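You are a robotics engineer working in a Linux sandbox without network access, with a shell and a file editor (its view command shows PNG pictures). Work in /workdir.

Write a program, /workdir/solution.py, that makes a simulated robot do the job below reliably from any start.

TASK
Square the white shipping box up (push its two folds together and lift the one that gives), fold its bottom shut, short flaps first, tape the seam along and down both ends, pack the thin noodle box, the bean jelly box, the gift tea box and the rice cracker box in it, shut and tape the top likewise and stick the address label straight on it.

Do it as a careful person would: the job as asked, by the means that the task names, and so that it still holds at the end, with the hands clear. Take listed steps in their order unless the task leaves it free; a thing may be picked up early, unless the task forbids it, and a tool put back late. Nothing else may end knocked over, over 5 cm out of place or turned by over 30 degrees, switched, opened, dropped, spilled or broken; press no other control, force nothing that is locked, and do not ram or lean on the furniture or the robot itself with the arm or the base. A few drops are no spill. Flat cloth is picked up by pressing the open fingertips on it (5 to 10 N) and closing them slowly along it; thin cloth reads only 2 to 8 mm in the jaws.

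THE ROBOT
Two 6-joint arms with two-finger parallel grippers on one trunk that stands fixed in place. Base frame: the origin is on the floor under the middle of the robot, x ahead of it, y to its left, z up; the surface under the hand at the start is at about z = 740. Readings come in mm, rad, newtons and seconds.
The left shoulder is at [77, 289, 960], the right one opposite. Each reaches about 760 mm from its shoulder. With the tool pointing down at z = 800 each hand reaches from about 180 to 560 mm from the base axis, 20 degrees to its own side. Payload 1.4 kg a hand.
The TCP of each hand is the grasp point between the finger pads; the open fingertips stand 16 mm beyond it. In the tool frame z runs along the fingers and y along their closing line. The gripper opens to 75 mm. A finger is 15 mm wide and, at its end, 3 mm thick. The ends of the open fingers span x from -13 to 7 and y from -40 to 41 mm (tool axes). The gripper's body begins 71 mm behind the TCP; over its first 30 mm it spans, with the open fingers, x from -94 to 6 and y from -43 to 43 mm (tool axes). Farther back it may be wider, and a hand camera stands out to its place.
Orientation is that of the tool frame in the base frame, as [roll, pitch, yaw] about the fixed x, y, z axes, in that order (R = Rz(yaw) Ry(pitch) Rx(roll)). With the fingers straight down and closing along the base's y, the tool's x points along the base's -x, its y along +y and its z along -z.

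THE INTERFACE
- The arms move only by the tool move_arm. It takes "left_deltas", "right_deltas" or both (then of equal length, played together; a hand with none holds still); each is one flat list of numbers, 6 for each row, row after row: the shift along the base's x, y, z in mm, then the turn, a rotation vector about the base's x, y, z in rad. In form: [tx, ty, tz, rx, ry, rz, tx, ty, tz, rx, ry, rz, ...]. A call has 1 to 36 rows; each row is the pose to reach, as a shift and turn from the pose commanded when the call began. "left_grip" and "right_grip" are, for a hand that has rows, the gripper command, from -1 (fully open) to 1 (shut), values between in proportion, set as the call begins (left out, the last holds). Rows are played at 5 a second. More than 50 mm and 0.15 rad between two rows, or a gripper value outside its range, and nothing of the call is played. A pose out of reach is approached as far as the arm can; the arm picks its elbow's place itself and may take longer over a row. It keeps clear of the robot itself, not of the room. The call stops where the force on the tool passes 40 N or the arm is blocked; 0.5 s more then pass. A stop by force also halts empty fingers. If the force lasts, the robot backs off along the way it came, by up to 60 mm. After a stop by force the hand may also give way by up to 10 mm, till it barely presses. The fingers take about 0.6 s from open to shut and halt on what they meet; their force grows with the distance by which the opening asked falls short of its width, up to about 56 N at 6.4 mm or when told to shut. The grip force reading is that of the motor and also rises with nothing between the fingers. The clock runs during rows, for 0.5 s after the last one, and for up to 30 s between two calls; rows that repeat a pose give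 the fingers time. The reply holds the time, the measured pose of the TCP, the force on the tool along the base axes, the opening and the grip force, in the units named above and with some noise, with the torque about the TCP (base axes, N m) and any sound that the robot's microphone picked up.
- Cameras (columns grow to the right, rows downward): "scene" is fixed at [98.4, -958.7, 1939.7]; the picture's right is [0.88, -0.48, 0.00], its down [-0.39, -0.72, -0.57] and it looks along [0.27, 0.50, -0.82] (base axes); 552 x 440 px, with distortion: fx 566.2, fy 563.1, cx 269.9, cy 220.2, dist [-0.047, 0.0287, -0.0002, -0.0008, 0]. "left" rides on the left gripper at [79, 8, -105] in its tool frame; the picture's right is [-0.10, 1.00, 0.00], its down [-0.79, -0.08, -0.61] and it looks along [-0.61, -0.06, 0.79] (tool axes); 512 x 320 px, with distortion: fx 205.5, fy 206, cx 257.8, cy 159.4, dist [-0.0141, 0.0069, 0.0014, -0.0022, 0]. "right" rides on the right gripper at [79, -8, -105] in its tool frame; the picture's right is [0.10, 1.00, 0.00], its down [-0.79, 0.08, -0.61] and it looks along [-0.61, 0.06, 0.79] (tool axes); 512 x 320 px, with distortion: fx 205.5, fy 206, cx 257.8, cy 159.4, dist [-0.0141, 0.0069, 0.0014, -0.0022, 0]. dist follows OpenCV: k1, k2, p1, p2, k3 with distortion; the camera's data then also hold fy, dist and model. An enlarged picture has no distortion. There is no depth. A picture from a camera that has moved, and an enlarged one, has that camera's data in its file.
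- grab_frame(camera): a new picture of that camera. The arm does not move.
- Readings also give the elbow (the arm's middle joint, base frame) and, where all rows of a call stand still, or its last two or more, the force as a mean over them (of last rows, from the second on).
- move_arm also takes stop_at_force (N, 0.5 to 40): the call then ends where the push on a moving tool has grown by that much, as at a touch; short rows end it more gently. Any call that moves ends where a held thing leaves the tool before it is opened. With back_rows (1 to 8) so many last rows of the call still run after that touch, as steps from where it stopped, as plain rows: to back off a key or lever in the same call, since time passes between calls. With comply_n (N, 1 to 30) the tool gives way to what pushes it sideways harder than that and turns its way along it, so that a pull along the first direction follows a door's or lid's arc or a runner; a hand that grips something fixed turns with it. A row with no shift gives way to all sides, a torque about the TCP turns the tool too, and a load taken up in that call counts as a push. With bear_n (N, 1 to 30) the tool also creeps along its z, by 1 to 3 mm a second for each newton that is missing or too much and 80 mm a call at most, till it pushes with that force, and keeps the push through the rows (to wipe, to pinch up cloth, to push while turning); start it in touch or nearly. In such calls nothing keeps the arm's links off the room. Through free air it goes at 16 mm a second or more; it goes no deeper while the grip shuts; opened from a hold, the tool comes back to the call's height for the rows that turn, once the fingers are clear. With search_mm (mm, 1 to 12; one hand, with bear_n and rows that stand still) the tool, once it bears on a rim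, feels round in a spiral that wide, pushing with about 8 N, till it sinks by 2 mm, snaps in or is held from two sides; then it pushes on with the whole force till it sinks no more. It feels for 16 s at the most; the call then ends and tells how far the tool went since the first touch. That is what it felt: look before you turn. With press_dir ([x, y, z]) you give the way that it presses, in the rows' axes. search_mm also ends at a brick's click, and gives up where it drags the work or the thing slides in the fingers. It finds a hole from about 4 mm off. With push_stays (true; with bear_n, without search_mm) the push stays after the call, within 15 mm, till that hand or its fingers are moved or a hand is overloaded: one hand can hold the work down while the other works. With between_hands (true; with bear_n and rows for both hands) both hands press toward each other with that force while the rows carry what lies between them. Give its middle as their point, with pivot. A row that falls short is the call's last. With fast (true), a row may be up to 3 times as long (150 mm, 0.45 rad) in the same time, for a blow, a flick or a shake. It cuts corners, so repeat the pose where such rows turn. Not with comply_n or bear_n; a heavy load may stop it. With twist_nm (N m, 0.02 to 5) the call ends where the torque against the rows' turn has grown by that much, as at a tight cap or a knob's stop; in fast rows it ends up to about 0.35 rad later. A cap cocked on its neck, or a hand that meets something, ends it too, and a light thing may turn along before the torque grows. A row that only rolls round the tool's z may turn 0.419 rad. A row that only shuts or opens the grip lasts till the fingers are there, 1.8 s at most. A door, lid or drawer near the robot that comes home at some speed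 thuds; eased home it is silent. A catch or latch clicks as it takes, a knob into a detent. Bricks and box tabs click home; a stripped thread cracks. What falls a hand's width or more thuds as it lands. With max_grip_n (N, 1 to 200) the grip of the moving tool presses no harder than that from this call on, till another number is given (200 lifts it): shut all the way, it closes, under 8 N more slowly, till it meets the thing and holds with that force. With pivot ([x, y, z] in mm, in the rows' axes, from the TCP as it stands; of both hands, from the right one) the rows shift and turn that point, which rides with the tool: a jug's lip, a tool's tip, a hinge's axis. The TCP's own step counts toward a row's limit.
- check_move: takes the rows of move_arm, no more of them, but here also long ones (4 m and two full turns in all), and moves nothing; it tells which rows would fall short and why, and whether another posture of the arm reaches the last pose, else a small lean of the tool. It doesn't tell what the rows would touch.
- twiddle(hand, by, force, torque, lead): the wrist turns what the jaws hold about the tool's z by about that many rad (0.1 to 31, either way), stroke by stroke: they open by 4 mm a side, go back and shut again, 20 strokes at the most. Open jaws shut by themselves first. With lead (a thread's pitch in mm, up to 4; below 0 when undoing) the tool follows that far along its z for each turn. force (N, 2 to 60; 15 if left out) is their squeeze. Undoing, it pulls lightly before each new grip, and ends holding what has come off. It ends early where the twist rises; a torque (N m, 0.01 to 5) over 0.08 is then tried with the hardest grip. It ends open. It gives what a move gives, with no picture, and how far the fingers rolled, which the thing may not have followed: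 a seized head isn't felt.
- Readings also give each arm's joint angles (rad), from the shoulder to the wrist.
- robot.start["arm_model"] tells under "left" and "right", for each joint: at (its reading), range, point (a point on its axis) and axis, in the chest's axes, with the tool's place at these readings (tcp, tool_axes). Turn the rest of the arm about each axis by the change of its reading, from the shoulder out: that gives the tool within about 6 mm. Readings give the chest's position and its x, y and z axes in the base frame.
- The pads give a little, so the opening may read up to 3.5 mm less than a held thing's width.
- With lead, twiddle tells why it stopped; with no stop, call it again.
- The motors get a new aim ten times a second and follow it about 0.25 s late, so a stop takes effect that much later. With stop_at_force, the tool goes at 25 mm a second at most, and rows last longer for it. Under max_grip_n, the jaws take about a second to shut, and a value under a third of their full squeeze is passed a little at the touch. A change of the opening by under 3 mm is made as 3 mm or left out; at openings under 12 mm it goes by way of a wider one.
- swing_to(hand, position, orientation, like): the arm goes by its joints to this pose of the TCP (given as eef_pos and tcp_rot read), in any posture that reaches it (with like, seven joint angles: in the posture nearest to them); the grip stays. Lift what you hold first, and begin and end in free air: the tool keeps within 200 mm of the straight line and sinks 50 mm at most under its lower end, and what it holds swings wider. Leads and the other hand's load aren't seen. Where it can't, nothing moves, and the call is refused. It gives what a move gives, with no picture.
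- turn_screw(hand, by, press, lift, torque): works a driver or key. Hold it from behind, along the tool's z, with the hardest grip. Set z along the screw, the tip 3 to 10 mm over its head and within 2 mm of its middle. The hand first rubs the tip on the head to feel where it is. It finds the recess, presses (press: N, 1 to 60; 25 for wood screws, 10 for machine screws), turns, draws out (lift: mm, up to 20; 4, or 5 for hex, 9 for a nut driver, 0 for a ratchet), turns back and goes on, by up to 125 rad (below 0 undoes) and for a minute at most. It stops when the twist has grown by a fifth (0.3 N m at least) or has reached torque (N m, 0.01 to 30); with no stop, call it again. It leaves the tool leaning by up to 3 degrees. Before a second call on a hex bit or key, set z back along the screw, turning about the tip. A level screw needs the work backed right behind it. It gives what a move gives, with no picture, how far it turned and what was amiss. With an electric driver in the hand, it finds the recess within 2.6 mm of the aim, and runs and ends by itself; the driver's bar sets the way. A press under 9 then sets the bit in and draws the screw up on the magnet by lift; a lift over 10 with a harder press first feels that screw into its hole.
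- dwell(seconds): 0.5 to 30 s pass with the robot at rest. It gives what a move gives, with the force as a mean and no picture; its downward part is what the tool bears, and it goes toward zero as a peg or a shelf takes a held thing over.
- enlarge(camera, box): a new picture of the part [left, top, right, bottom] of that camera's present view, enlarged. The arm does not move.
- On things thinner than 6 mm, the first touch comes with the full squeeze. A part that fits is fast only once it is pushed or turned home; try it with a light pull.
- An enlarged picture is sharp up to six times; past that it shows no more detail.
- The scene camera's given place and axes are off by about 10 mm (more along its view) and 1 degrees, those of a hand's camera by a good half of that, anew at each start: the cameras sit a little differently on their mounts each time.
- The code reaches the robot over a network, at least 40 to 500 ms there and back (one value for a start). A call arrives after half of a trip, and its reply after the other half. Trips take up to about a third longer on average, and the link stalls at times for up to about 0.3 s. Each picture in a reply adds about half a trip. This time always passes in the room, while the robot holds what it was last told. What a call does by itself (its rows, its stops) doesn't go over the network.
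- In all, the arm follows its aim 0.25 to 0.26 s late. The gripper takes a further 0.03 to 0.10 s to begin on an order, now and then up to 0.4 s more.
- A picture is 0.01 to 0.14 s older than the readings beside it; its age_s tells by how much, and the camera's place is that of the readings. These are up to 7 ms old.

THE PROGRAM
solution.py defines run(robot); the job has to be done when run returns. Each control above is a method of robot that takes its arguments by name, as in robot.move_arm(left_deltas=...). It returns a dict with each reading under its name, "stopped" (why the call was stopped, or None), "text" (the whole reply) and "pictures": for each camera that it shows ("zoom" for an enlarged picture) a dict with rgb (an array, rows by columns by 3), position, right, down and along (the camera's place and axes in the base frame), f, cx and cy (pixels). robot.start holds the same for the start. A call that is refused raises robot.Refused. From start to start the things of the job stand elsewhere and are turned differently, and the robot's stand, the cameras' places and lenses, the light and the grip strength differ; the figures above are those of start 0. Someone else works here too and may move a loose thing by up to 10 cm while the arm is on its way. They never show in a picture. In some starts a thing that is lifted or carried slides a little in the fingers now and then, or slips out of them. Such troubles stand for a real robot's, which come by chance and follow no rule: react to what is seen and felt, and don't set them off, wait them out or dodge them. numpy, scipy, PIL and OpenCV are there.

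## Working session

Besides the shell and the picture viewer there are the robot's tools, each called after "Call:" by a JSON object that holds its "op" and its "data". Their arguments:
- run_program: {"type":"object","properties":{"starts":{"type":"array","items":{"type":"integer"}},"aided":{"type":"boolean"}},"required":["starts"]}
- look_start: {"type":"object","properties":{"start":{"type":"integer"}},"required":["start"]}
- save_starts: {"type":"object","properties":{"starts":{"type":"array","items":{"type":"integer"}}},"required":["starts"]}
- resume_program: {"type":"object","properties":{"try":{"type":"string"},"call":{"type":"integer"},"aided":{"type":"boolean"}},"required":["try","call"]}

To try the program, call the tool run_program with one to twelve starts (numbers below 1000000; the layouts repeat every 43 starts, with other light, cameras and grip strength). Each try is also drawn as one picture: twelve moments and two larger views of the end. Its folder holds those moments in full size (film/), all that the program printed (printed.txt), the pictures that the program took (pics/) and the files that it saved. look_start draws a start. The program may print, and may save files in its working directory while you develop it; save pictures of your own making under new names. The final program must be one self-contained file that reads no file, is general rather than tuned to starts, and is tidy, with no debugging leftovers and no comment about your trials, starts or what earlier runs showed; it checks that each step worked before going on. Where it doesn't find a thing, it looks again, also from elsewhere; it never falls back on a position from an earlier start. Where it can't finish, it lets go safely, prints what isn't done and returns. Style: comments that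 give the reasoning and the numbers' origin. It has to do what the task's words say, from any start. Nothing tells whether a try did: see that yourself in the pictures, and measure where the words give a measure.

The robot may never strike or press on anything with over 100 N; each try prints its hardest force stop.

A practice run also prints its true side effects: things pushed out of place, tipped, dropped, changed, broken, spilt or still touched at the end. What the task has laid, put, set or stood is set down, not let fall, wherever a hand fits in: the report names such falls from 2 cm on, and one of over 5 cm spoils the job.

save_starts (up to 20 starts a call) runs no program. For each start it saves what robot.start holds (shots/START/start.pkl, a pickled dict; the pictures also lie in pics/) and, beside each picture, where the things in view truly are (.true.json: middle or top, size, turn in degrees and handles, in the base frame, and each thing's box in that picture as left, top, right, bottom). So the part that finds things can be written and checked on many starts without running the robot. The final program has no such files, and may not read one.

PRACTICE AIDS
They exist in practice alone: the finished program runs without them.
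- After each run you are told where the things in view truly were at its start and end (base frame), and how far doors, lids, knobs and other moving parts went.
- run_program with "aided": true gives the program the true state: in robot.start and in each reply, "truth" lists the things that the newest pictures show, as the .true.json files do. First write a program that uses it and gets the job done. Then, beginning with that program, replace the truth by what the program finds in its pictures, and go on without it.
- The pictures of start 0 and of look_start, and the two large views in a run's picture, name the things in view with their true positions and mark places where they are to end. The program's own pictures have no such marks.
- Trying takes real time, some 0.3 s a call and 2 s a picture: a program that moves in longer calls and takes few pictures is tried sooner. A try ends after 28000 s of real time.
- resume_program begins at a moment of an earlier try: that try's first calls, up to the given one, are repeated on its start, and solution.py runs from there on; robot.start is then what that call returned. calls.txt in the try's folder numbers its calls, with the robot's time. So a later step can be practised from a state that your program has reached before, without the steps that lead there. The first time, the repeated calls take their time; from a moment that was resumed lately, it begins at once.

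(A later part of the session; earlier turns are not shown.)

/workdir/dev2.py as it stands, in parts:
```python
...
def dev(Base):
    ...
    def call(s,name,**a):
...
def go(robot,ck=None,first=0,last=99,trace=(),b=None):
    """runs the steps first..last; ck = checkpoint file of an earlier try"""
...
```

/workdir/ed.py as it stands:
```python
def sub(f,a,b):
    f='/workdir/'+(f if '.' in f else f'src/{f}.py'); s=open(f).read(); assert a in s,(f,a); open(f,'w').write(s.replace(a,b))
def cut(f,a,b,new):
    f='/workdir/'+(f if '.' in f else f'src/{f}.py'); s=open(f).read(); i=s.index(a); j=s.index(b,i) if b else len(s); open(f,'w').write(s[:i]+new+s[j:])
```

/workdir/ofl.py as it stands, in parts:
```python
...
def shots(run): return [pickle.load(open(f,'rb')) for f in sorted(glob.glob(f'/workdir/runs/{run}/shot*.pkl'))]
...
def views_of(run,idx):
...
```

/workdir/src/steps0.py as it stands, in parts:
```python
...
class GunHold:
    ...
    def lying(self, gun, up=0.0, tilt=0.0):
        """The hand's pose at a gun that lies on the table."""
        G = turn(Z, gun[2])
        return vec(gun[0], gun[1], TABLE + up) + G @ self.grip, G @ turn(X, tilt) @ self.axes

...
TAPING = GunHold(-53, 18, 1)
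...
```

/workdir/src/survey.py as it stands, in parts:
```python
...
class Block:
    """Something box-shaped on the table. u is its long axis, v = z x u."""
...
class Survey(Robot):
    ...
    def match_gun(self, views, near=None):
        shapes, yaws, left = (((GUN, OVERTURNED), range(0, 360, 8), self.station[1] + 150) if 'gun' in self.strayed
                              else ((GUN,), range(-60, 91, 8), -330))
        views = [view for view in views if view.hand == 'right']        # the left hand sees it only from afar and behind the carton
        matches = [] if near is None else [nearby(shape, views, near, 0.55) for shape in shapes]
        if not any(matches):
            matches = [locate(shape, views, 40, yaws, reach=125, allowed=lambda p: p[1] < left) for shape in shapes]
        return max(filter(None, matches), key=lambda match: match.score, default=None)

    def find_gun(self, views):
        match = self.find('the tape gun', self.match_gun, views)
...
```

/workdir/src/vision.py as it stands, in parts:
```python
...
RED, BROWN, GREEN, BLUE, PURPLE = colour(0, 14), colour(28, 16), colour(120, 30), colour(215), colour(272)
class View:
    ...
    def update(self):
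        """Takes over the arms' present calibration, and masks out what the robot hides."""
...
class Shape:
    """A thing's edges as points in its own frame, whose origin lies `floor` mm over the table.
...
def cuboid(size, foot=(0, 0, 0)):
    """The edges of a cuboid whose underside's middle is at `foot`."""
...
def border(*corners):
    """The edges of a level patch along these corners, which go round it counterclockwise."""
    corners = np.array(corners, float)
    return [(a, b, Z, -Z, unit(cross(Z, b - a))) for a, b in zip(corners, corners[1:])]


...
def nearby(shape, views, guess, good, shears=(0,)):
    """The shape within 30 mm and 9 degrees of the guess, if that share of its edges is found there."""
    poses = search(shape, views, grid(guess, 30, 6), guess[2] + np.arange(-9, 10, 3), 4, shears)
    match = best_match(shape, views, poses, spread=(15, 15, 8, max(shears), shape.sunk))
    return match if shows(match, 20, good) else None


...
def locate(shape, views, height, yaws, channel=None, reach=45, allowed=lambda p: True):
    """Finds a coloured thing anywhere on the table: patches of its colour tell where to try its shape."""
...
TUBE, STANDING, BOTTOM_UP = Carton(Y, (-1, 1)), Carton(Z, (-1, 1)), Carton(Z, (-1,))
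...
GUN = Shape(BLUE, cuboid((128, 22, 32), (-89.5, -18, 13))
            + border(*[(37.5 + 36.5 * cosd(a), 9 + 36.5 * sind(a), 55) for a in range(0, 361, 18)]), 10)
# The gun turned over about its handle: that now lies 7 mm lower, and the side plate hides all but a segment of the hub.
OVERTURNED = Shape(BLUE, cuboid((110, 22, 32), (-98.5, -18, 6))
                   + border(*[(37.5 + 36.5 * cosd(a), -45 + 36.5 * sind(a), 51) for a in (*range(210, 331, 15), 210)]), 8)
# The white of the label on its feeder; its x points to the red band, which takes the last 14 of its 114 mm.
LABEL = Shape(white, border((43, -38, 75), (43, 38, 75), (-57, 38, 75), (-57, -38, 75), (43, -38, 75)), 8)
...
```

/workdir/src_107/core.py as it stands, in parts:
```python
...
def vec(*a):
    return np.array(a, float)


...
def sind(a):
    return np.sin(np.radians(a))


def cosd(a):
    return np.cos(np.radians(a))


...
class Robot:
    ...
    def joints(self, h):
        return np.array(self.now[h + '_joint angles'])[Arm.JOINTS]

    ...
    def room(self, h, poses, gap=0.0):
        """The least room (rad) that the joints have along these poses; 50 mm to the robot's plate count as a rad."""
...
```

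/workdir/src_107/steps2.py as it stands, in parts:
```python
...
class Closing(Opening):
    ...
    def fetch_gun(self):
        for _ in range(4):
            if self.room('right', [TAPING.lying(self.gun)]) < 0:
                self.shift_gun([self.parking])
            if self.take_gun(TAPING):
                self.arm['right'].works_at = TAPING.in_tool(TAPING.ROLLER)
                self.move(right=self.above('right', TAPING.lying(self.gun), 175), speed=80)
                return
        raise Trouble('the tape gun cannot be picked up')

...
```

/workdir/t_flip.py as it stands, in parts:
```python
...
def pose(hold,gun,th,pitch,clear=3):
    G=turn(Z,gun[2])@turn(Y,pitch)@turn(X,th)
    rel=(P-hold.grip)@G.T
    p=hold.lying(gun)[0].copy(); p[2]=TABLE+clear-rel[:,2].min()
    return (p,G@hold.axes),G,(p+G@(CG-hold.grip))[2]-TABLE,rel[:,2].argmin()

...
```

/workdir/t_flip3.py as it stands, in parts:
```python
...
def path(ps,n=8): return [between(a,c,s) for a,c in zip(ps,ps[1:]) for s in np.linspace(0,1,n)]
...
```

View /workdir/v/a.png

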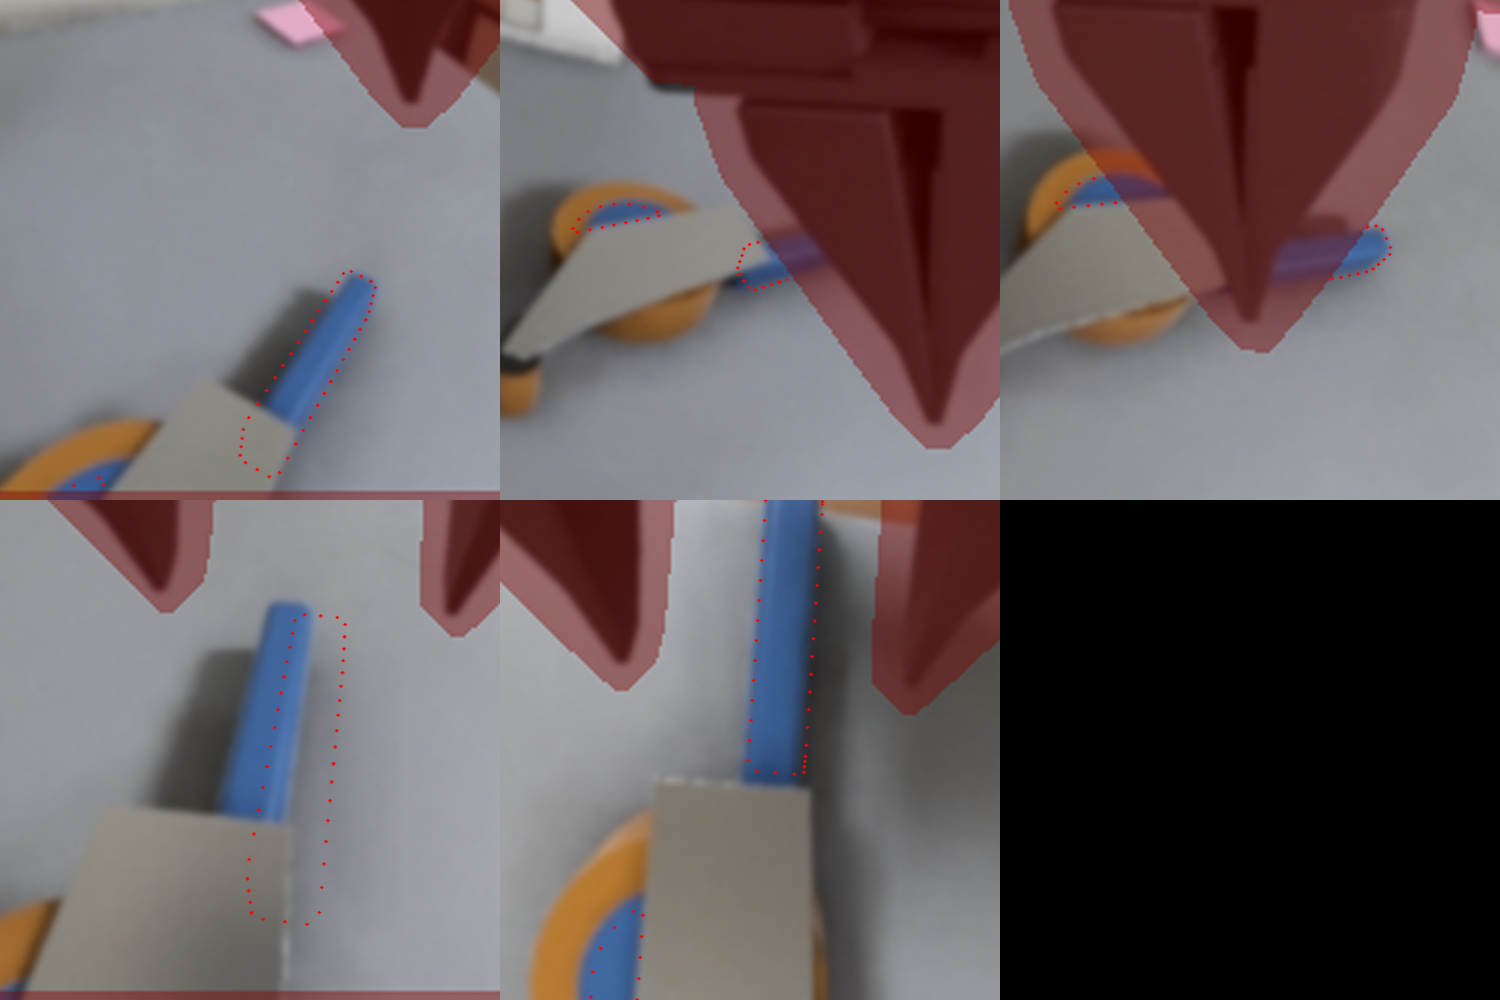

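```bash
cd /workdir && python3 - <<'E'
from ed import *
cut('vision',"# The gun turned over","# The white of the label","""# The gun turned over about its handle: that now lies 9 mm lower, and the side plate hides its root and most of the hub.
OVERTURNED = Shape(BLUE, [edge for edge in cuboid((90, 22, 30), (-108, -18, 5)) if edge[0][0] < -108]
                   + border(*[(36 + 36.5 * cosd(a), -45 + 36.5 * sind(a), 51) for a in (*range(210, 331, 15), 210)]), 7)
""")
E
cat > t_ov.py <<'E'
from ofl import *
import time
run='109_start337'; P=shots(run)
idx=[i for i,p in enumerate(P) if p['cam']=='right' and p['call']<76][-4:]
V=views_of(run,idx)
P=shots('108_start337'); W=views_of('108_start337',[i for i,p in enumerate(P) if p['cam']=='right' and p['call'] in (58,63,73,77,82,114,128)])
f=lambda m: m and (m.pose[:3],m.hits,int(m.seen),round(m.score))
for v,g in [(v,(370,-639,114.5)) for v in V]+list(zip(W,[(396,-661,8)]*2+[(325,-706,-117)]*3+[(325,-707,3)]*2)):
    print([f(nearby(sh,[v],vec(*g),0.)) for sh in (GUN,OVERTURNED)])
for vs in (V[:3],V[3:],W[-1:],W[:1]): print([f(locate(sh,vs,40,range(0,360,8),reach=125)) for sh in (GUN,OVERTURNED)])
print(np.degrees(V[3].joints['right']))
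E
python3 t_ov.py; grep "^74 " runs/109_start337/moves.txt
```

```text
[None, (array([ 370.7, -642.5,  114.7]), 33, 38, 21)]
[None, None]
[None, None]
[None, (array([ 386.3, -642.4,  115.8]), 23, 33, 13)]
[(array([ 396.2, -661.5,    8. ]), 41, 46, 27), (array([ 421. , -658.6,    7.4]), 28, 33, 18)]
[(array([ 394.9, -660.9,    8.3]), 30, 39, 18), (array([ 420.1, -657.4,    7.6]), 27, 33, 17)]
[(array([ 325.2, -706.1, -116.7]), 42, 44, 29), (array([ 320.2, -716.7, -116.8]), 30, 33, 18)]
[(array([ 324.6, -706.4, -116.4]), 33, 41, 21), None]
[(array([ 323.8, -707.9, -116.3]), 36, 52, 20), (array([ 323.6, -715.2, -116.1]), 32, 33, 22)]
[(array([ 313.5, -711.9,    2.1]), 26, 53, 10), (array([ 326.1, -710.4,    3.1]), 41, 50, 26)]
[(array([ 325.6, -713.7,   -1.3]), 23, 42, 10), (array([ 327.3, -716.3,   -0. ]), 31, 33, 21)]
[(array([ 364. , -634.8,  115.4]), 32, 96, 2), (array([ 371. , -641.5,  114.5]), 62, 82, 36)]
[(array([ 377.9, -634.9,  117.3]), 12, 36, 1), (array([ 386.1, -642.5,  115.9]), 23, 33, 13)]
[(array([ 325.8, -713.6,   -1.3]), 23, 41, 10), (array([ 327.4, -717.1,  359.6]), 31, 33, 21)]
[(array([ 396.5, -661.4,    8. ]), 40, 44, 27), (array([ 231.7, -719.2,  187.3]), 33, 33, 23)]
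[-46.8  60.7  30.9  67.8  93.6  17.4]
74 734.3 take_gun:198 r tip=[ 409.3 -695.   877.3] d=[-1.6 -1.9  2.2] F=[-5.3  5.  -1.1] g=63.9 
```

```bash
cd /workdir && python3 - <<'E'
from ed import *
sub('vision',"for a in (*range(210, 331, 15), 210)]), 7)\n","for a in (*range(210, 331, 15), 210)]), 5)\n")
sub('survey',"""        return max(filter(None, matches), key=lambda match: match.score, default=None)

    def find_gun""","""        # The overturned shape's points lie twice as close.
        return max(filter(None, matches), key=lambda match: match.score / (1 + (match.shape is OVERTURNED)), default=None)

    def find_gun""")
sub('steps2',"            if self.room('right', [TAPING.lying(self.gun)]) < 0:","            if self.gun_lies is OVERTURNED or self.room('right', [TAPING.lying(self.gun)]) < 0:")
E
python3 t_ov.py; cat > solution.py <<'E'
import sys; sys.path.insert(0,'/workdir')
from dev2 import *
def run(robot):
    b=dev(Job)(robot,'/workdir/runs/108_start337/p.ck')
    b.now.update(robot.start); b.call('dwell',seconds=0.5)
    b.box=Block(b.station,BOTTOM_UP.size); b.lost='gun'; b.patience=1
    go(robot,None,6,6,b=b)
E
cp solution.py exp_337.py
```

```text
[None, (array([ 370.9, -642.3,  114.6]), 45, 53, 28)]
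[None, (array([ 374.6, -648.6,  115.9]), 28, 32, 17)]
[None, (array([ 374.5, -646.1,  115.7]), 27, 35, 16)]
[None, (array([ 386. , -642.4,  115.9]), 32, 46, 18)]
[(array([ 396.2, -661.5,    8. ]), 41, 46, 27), (array([ 421.4, -658.5,    7.4]), 39, 46, 25)]
[(array([ 394.9, -660.9,    8.3]), 30, 39, 18), (array([ 407.8, -658.6,    7.9]), 38, 46, 23)]
[(array([ 325.2, -706.1, -116.7]), 42, 44, 29), (array([ 315.9, -724.3, -117. ]), 39, 46, 25)]
[(array([ 324.6, -706.4, -116.4]), 33, 41, 21), (array([ 314.5, -728. , -116.9]), 23, 52, 7)]
[(array([ 323.8, -707.9, -116.3]), 36, 52, 20), (array([ 323. , -715.7, -116.3]), 43, 46, 29)]
[(array([ 313.5, -711.9,    2.1]), 26, 53, 10), (array([ 326.2, -710.4,    3.1]), 58, 75, 35)]
[(array([ 325.6, -713.7,   -1.3]), 23, 42, 10), (array([ 327.4, -716.9,   -0.3]), 43, 46, 28)]
[(array([ 364. , -634.8,  115.4]), 32, 96, 2), (array([ 371.1, -641.9,  114.6]), 87, 121, 48)]
[(array([ 377.9, -634.9,  117.3]), 12, 36, 1), (array([ 385.9, -642.5,  116. ]), 32, 46, 18)]
[(array([ 325.8, -713.6,   -1.3]), 23, 41, 10), (array([ 327.3, -716.3,   -0.1]), 43, 46, 28)]
[(array([ 396.5, -661.4,    8. ]), 40, 44, 27), (array([ 231.9, -719.2,  187.3]), 45, 46, 31)]
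[-46.8  60.7  30.9  67.8  93.6  17.4]
```

Call:
{"op": "resume_program", "data": {"try": "107_start337", "call": 283, "aided": true}}

```text
start 337: the program ran to its end; ended at 849 s after 106 calls; force stops 0; side effects: none; picture: runs/110_start337/film.png
truly, at the start (base frame, mm): white shipping box middle [390.0, -215.0, 742.0], turned -90.0 degrees; thin noodle box middle [458.0, 152.0, 754.0], turned -36.0 degrees; white shipping box inside top [345.0, -215.0, 828.0], turned -90.0 degrees; bean jelly box middle [335.0, -30.0, 755.0], turned 2.0 degrees; gift tea box middle [320.0, 48.0, 760.0], turned -2.0 degrees; rice cracker box middle [315.0, 130.0, 760.0], turned 1.0 degrees; address label middle [525.0, 0.0, 815.0], turned -90.0 degrees; white shipping box left wall middle [390.0, -180.0, 749.0], turned to 2.0 degrees (shut 90.0, open 0.0); white shipping box left bottom flap middle [300.0, -180.0, 749.0], turned to 0.0 degrees (shut 90.0, open 0.0); white shipping box front bottom flap middle [296.0, -215.0, 742.0], turned to 0.0 degrees (shut 90.0, open 0.0); white shipping box left top flap middle [480.0, -180.0, 749.0], turned to 0.0 degrees (shut 90.0, open 0.0); white shipping box front top flap middle [484.0, -215.0, 742.0], turned to 0.0 degrees (shut 90.0, open 0.0); white shipping box back wall middle [390.0, -385.0, 752.0], turned to 178.0 degrees (shut 90.0, open 0.0); white shipping box back bottom flap middle [296.0, -385.0, 752.0], turned to 0.0 degrees (shut 90.0, open 0.0); white shipping box back top flap middle [484.0, -385.0, 752.0], turned to 0.0 degrees (shut 90.0, open 0.0); white shipping box right wall middle [390.0, -420.0, 745.0], turned to 2.0 degrees (shut 90.0, open 0.0)
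truly, at the end (base frame, mm): white shipping box middle [492.0, -259.0, 876.0], turned 98.0 degrees; thin noodle box middle [458.0, 152.0, 754.0], turned -36.0 degrees; white shipping box inside top [406.0, -271.0, 921.0], turned 98.0 degrees; bean jelly box middle [335.0, -30.0, 755.0], turned 2.0 degrees; gift tea box middle [320.0, 48.0, 760.0], turned -2.0 degrees; rice cracker box middle [315.0, 130.0, 760.0], turned 1.0 degrees; address label middle [525.0, 0.0, 815.0], turned -90.0 degrees; blue tape gun middle [387.0, -691.0, 767.0], turned -133.0 degrees; white shipping box left wall middle [423.0, -389.0, 876.0], turned to 88.1 degrees (shut 90.0, open 0.0); white shipping box left top flap middle [423.0, -389.0, 787.0], turned to 0.0 degrees (shut 90.0, open 0.0); white shipping box left bottom flap middle [418.0, -346.0, 923.0], turned to 90.0 degrees (shut 90.0, open 0.0); white shipping box back bottom flap middle [362.0, -272.0, 927.0], turned to 90.3 degrees (shut 90.0, open 0.0); white shipping box back wall middle [319.0, -278.0, 876.0], turned to 91.9 degrees (shut 90.0, open 0.0); white shipping box front bottom flap middle [449.0, -265.0, 927.0], turned to 90.2 degrees (shut 90.0, open 0.0); white shipping box back top flap middle [320.0, -278.0, 783.0], turned to 1.0 degrees (shut 90.0, open 0.0); white shipping box front top flap middle [492.0, -259.0, 783.0], turned to 0.2 degrees (shut 90.0, open 0.0)
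truly, parts that move: white shipping box left wall turns from 90 (shut) to 0 (open) degrees: 2 at the start, 2 to 88.1 on the way, 88.1 at the end; white shipping box left bottom flap turns from 90 (shut) to 0 (open) degrees: 0 at the start, 0 to 90 on the way, 90 at the end; white shipping box front bottom flap turns from 90 (shut) to 0 (open) degrees: 0 at the start, 0 to 90.2 on the way, 90.2 at the end; white shipping box left top flap turns from 90 (shut) to 0 (open) degrees: 0 at the start, 0 to 0 on the way, 0 at the end; white shipping box front top flap turns from 90 (shut) to 0 (open) degrees: 0 at the start, 0 to 0.2 on the way, 0.2 at the end; white shipping box back wall turns from 90 (shut) to 0 (open) degrees: 178 at the start, 91.9 to 178 on the way, 91.9 at the end; white shipping box back bottom flap turns from 90 (shut) to 0 (open) degrees: 0 at the start, 0 to 90.3 on the way, 90.3 at the end; white shipping box back top flap turns from 90 (shut) to 0 (open) degrees: 0 at the start, 0 to 1 on the way, 1 at the end
Trouble with taping the bottom: the tape gun does not go where it should
Trouble with taping the bottom: the tape gun is not where it was
```

```bash
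cd /workdir && cp final_107.py solution.py; grep -v "ang " runs/110_start337/log.txt | cut -c1-150
```

```text
== 6 taping the bottom
[73 700s]    find the tape gun (array([ 371.3, -642.2,  114.8,    0. ]), 93, 120, 55)
[73 700s] shift gun [ 371.3 -642.2  114.8] [ 325.5 -707.1  214.8] [-0.3 -0.  -1. ] 0.97 0
[75 734s]    find the tape gun (array([ 379.7, -641.4,  115.8,    0. ]), False, 31, 46, 17)
[80 738s]    last look [ 5.6 -3.1  0.6] 23 51 [ 9.5 -3.4 -0.7] 3
[91 755s]    find the tape gun (array([ 330.2, -706.2,  213.9,    0. ]), False, 34, 40, 22)
[91 755s] gun lies [ 330.2 -706.2  213.9]
      true gun ([344, -663, 767], -143, 176) expected  gap 63.3
[92 755s] shift gun [ 330.2 -706.2  213.9] [ 307.2 -753.4 -121.4] [ 0.  0. -1.] -1.0 0
[94 760s]    find the tape gun (array([ 318.2, -724.1,  215. ,    0. ]), False, 36, 59, 17)
[94 760s] shift gun [ 318.2 -724.1  215. ] [ 307.2 -753.4 -121.4] [ 0.  0. -1.] -1.0 0
[96 762s]    find the tape gun (array([ 318.1, -723.9,  214.7,    0. ]), False, 34, 34, 24)
[99 765s]    last look [-1.2  2.1 -0.6] 19 33 [-1.2  2.1 -0.6] 0
[103 772s] shift gun [ 318.1 -723.9  214.7] [ 307.2 -753.4 -121.4] [ 0.  0. -1.] -1.0 0
[105 774s]    find the tape gun (array([ 308.8, -739. ,  224.1,    0. ]), False, 42, 70, 20)
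[105 774s] shift gun [ 308.8 -739.   224.1] [ 307.2 -753.4 -121.4] [ 0.  0. -1.] -1.0 0
[107 776s]    find the tape gun (array([ 315.3, -733.6,  224.2,    0. ]), False, 29, 30, 19)
[111 779s]    last look [ 0.4 -0.5  0.5] 19 33 [ 0.4 -0.5  0.5] 0
[115 787s] shift gun [ 315.3 -733.6  224.2] [ 307.2 -753.4 -121.4] [ 0.  0. -1.] -1.0 0
[117 788s]    find the tape gun (array([ 325.4, -737.2,  227.3,    0. ]), False, 31, 47, 17)
[117 788s] shift gun [ 325.4 -737.2  227.3] [ 307.2 -753.4 -121.4] [ 0.  0. -1.] -1.0 0
[119 790s]    find the tape gun (array([ 324.7, -736.5,  226.9,    0. ]), False, 30, 33, 20)
[123 794s]    last look [ 1.2 -1.1  0.6] 22 34 [10.8 11.2  0.1] 1
[127 801s] shift gun [ 324.7 -736.5  226.9] [ 307.2 -753.4 -121.4] [ 0.  0. -1.] -1.0 0
[129 802s]    find the tape gun (array([ 329.1, -741.2,  229.1,    0. ]), False, 30, 39, 18)
[132 804s]    last look [-0.4  0.4 -0. ] 28 34 [-0.4  0.4 -0. ] 0
[136 812s] shift gun [ 329.1 -741.2  229.1] [ 307.2 -753.4 -121.4] [ 0.  0. -1.] -1.0 0
[138 813s]    find the tape gun (array([ 352.3, -746.4,  225.7,    0. ]), False, 36, 50, 16)
FAILED Trouble('the tape gun does not go where it should') attempt:312 <lambda>:298 tape:309 shift_gun:293
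[138 813s] end
[143 823s] shift gun [ 352.3 -746.4  225.7] [ 307.2 -753.4 -121.4] [ 0.  0. -1.] -1.0 0
[145 829s]    find the tape gun (array([ 364.3, -746.6,  224.3,    0. ]), False, 32, 49, 14)
[145 829s] shift gun [ 364.3 -746.6  224.3] [ 307.2 -753.4 -121.4] [ 0.  0. -1.] -1.0 0
[147 831s]    find the tape gun (array([ 365.8, -743.6,  223.8,    0. ]), False, 31, 51, 13)
[152 835s]    last look [-0.7  1.  -0.3] 20 34 [-0.7  1.  -0.3] 0
[156 842s] shift gun [ 365.8 -743.6  223.8] [ 307.2 -753.4 -121.4] [ 0.  0. -1.] -1.0 0
[158 844s]    find the tape gun (array([ 384.7, -736.2,  225.9,    0. ]), False, 37, 56, 15)
[158 844s] shift gun [ 384.7 -736.2  225.9] [ 307.2 -753.4 -121.4] [ 0.  0. -1.] -1.0 0
[160 846s]    find the tape gun (array([ 495.3, -568.3,   46.8,    0. ]), True, 19, 26, 10)
FAILED Trouble('the tape gun is not where it was') attempt:312 <lambda>:298 tape:309 shift_gun:290 turn_gun_back:269 carry_gun:254 take_gun:199 see_gu
[160 846s] end
CRASH SystemError('enough') attempt:316
GAVE UP
```

```bash
cd /workdir && ls && cmp solution.py final_107.py && echo same; wc -l solution.py src/*.py; diff -r src src_107 | head -300
```

```text
__pycache__
arms.py
build.py
cal0.pkl
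cal1.pkl
cal7.pkl
calib.py
calib2.py
calib3.py
col.py
core_old.py
core_v1.py
d.sh
design.py
design2.py
dev.py
dev2.py
dry.py
dry2.py
dv.py
ed.py
edge.py
ends.py
exp_337.py
exp_flip.py
final_100.py
final_107.py
gr2.py
gun.py
gunreach.py
job.py
job2.py
kin.py
label_try.py
layouts.py
lg.sh
mc.py
mkcal.py
mont.py
off.py
ofl.py
pack.py
pick.py
pics
proof.py
r.sh
reach.py
rect.py
runs
shots
shut.py
solution.py
src
src_072
src_073
src_080
src_081
src_088
src_091
src_097
src_099
src_100
src_107
st.py
st_near.py
start0
surv.py
t1.py
t2.py
t3.py
t30.py
t31.py
t32.py
t33.py
t34.py
t35.py
t36.py
t37.py
t38.py
t39.py
t4.py
t40.py
t41.py
t42.py
t43.py
t5.py
t6.py
t7.py
t8.py
t_all.py
t_bo.py
t_cov.py
t_cr.py
t_dr.py
t_fb.py
t_flip.py
t_flip2.py
t_flip3.py
t_flip4.py
t_ov.py
t_st.py
t_top.py
t_tu.py
t_x.py
top.py
tum.py
v
wrap.py
same
  2242 solution.py
   383 src/core.py
   408 src/steps0.py
   260 src/steps1.py
   347 src/steps2.py
   335 src/steps3.py
   221 src/survey.py
   373 src/vision.py
  4569 total
Binary files src/__pycache__/steps0.cpython-313.pyc and src_107/__pycache__/steps0.cpython-313.pyc differ
Binary files src/__pycache__/steps2.cpython-313.pyc and src_107/__pycache__/steps2.cpython-313.pyc differ
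Binary files src/__pycache__/survey.cpython-313.pyc and src_107/__pycache__/survey.cpython-313.pyc differ
Binary files src/__pycache__/vision.cpython-313.pyc and src_107/__pycache__/vision.cpython-313.pyc differ
diff -r src/steps0.py src_107/steps0.py
11,14d10
< def gun_is_at(gun, target):
<     return np.linalg.norm(gun[:2] - target[:2]) < 15 and abs(wrap(gun[2] - target[2])) < 6
< 
< 
96,97d91
< # The grips for moving it about; leaning further back, the hand would touch the roll.
< CARRYING = [GunHold(-72, lean, camera) for camera, back in ((-1, (-9,)), (1, (-15, -33))) for lean in (0, 15, 30, 43, *back)]
199c193,195
<         if not self.see_gun():
---
>         before = self.gun
>         self.see_gun()
>         if np.abs(wrap(self.gun - before)).max() > 10:
205c201
<         self.move(right=at(2 if self.gun_lies is GUN else -4), speed=50)
---
>         self.move(right=at(2), speed=50)
211,215d206
<         self.hold_gun(hold, self.gun)
<         return True
< 
<     def hold_gun(self, hold, place):
<         """Notes that the right hand has the gun, and where to lay it down in case of trouble."""
217c208,209
<         self.held['right'] = 'gun', lambda: self.bring_gun(hold, place)
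---
>         self.held['right'] = 'gun', lambda: self.bring_gun(hold, self.gun)
>         return True
240c232,233
<             for tilt, target, hold in product((0, -6, -12, -18, 6, 12, 18), group, CARRYING):
---
>             for tilt, target, camera, lean in product((0, -6, -12, -18, 6, 12, 18), group, (-1, 1), (0, 15, 30, 43, -15)):
>                 hold = GunHold(-72, lean, camera)
250,280d242
<     def carry_gun(self, targets):
<         """Carries the gun, just off the table, toward the first of the targets that is in reach. Returns whether it is there."""
<         target, hold, tilt = self.gun_route(targets)
<         self.note('shift gun', self.gun, target, hold.axes[:, 2], hold.axes[0, 0], tilt)  #dev
<         if self.take_gun(hold, tilt):
<             self.move(right=hold.lying(self.gun, 24, tilt), speed=60)
<             self.move(right=hold.lying(halfway(self.gun, target), 24))
<             self.lay_gun(hold, target)
<             self.see_gun()
<             self.note('gun lies', self.gun, truth=True)  #dev
<         return any(target is final for final in targets) and gun_is_at(self.gun, target)
< 
<     def turn_gun_back(self):
<         """The wrist cannot roll an overturned gun back, so the gun hangs in a light grip while the hand swings to its other side."""
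<         foot, place = self.arm['right'].base[:2], self.parking[:2] + [50, 0]    # its weight stays on the table either way round
<         bearing = heading(place - foot)
<         before, after = np.r_[place, bearing - 60], np.r_[place, bearing + 60]
<         taking, laying = GunHold(-105, 38, -1), GunHold(-105, 38, 1)            # held so near its end, the handle passes the palm
<         high = lambda lean: GunHold(1.5 * lean, lean, 1).lying(np.r_[foot + 465 * unit(place - foot), bearing + 90], 260, -20)
<         if (gun_is_at(self.gun, before) or self.carry_gun([before])) and self.gun_lies is OVERTURNED and self.take_gun(taking):
<             self.move(right=self.above('right', taking.lying(self.gun), 170), speed=80)
<             self.move(right=high(55), spin=0.4)
<             self.grip('right', 1, 6, max_grip_n=10)                             # bears its weight, but lets it pivot
<             self.move(right=[high(lean) for lean in range(35, -66, -20)], spin=0.3)
<             self.grip('right', 1, max_grip_n=200)
<             self.hold_gun(laying, after)
<             self.move(right=self.above('right', laying.lying(after), 170), spin=0.4)
<             self.lay_gun(laying, after)
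<             self.see_gun()
<             self.note('gun turned', self.gun, truth=True)  #dev
< 
282c244,245
<         """Brings the gun, right side up, to the first of the targets that is in reach."""
---
>         """Carries the gun, just off the table, to the first of the targets that is in reach."""
>         at = lambda target: np.linalg.norm(self.gun[:2] - target[:2]) < 15 and abs(wrap(self.gun[2] - target[2])) < 6
284,286c247,248
<             self.find_gun(self.look_aside())
<             self.lost = None
<         if self.gun_lies is GUN and gun_is_at(self.gun, targets[0]):
---
>             self.gun, self.lost = self.find_gun(self.look_aside()), None
>         if at(targets[0]):
288,292c250,260
<         for _ in range(9):
<             if self.gun_lies is OVERTURNED:
<                 self.turn_gun_back()
<             elif self.carry_gun(targets) and self.gun_lies is GUN:
<                 return self.rest('right')
---
>         for _ in range(6):
>             target, hold, tilt = self.gun_route(targets)
>             self.note('shift gun', self.gun, target, hold.axes[:, 2], hold.axes[0, 0], tilt)  #dev
>             if self.take_gun(hold, tilt):
>                 self.move(right=hold.lying(self.gun, 24, tilt), speed=60)
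>                 self.move(right=hold.lying(halfway(self.gun, target), 24))
>                 self.lay_gun(hold, target)
>                 self.see_gun()
>                 self.note('gun lies', self.gun, truth=True)  #dev
>                 if at(target) and any(target is final for final in targets):
>                     return self.rest('right')
diff -r src/steps2.py src_107/steps2.py
219c219
<             if self.gun_lies is OVERTURNED or self.room('right', [TAPING.lying(self.gun)]) < 0:
---
>             if self.room('right', [TAPING.lying(self.gun)]) < 0:
diff -r src/survey.py src_107/survey.py
15c15
< # Further postures from which to look for a thing that the hands at rest do not see; the last two show the gun's side of the table.
---
> # Further postures from which to look for a thing that the hands at rest do not see; the last shows all of the gun's side of the table.
17c17
<          'right': [(-25, -10, 75, 65, 80, -85), (-45, 30, 50, 70, 100, 0), (-60, 0, 90, 65, 110, -40), (-40, 20, 80, 65, 110, -40)]}
---
>          'right': [(-25, -10, 75, 65, 80, -85), (-45, 30, 50, 70, 100, 0), (-60, 0, 90, 65, 110, -40)]}
105,106c105
<         self.find_gun(views)
<         self.home = self.gun
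---
>         self.gun = self.home = self.find_gun(views)
134,136c133,134
<     def match_gun(self, views, near=None):
<         shapes, yaws, left = (((GUN, OVERTURNED), range(0, 360, 8), self.station[1] + 150) if 'gun' in self.strayed
<                               else ((GUN,), range(-60, 91, 8), -330))
---
>     def match_gun(self, views):
>         yaws, left = (range(0, 360, 8), self.station[1] + 150) if 'gun' in self.strayed else (range(-60, 91, 8), -330)
138,142c136
<         matches = [] if near is None else [nearby(shape, views, near, 0.55) for shape in shapes]
<         if not any(matches):
<             matches = [locate(shape, views, 40, yaws, reach=125, allowed=lambda p: p[1] < left) for shape in shapes]
<         # The overturned shape's points lie twice as close.
<         return max(filter(None, matches), key=lambda match: match.score / (1 + (match.shape is OVERTURNED)), default=None)
---
>         return locate(GUN, views, 40, yaws, reach=125, allowed=lambda p: p[1] < left)
145,146c139
<         match = self.find('the tape gun', self.match_gun, views)
<         self.gun, self.gun_lies = match.pose[:3], match.shape
---
>         return self.find('the tape gun', self.match_gun, views).pose[:3]
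149,153c142,145
<         """Looks at the gun from over it, and returns whether it lies as expected.
< 
<         The left hand may be holding the flaps, so a search has to wait till it has let go."""
<         match = self.match_gun(self.look('right'), self.gun)
<         self.note('   find the tape gun', match and (match.pose[:4], match.shape is GUN, match.hits, int(match.seen), round(match.score)))  #dev
---
>         """Looks at the gun from over it. The left hand may be holding the flaps, so a search has to wait till it has let go."""
>         views = self.look('right')
>         match = nearby(GUN, views, self.gun, 0.55) or self.match_gun(views)
>         self.note('   find the tape gun', match and (match.pose[:4], match.hits, int(match.seen), round(match.score)))  #dev
157,159c149
<         as_expected = match.shape is self.gun_lies and np.abs(wrap(match.pose[:3] - self.gun)).max() <= 10
<         self.gun, self.gun_lies = match.pose[:3], match.shape
<         return as_expected
---
>         self.gun = match.pose[:3]
164c154
<         known, best = Match(self.gun_lies, views, self.gun), around(self.gun_lies, views, self.gun, 0.6)
---
>         known, best = Match(GUN, views, self.gun), around(GUN, views, self.gun, 0.6)
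diff -r src/vision.py src_107/vision.py
320,322d319
< # The gun turned over about its handle: that now lies 9 mm lower, and the side plate hides its root and most of the hub.
< OVERTURNED = Shape(BLUE, [edge for edge in cuboid((90, 22, 30), (-108, -18, 5)) if edge[0][0] < -108]
<                    + border(*[(36 + 36.5 * cosd(a), -45 + 36.5 * sind(a), 51) for a in (*range(210, 331, 15), 210)]), 5)
```

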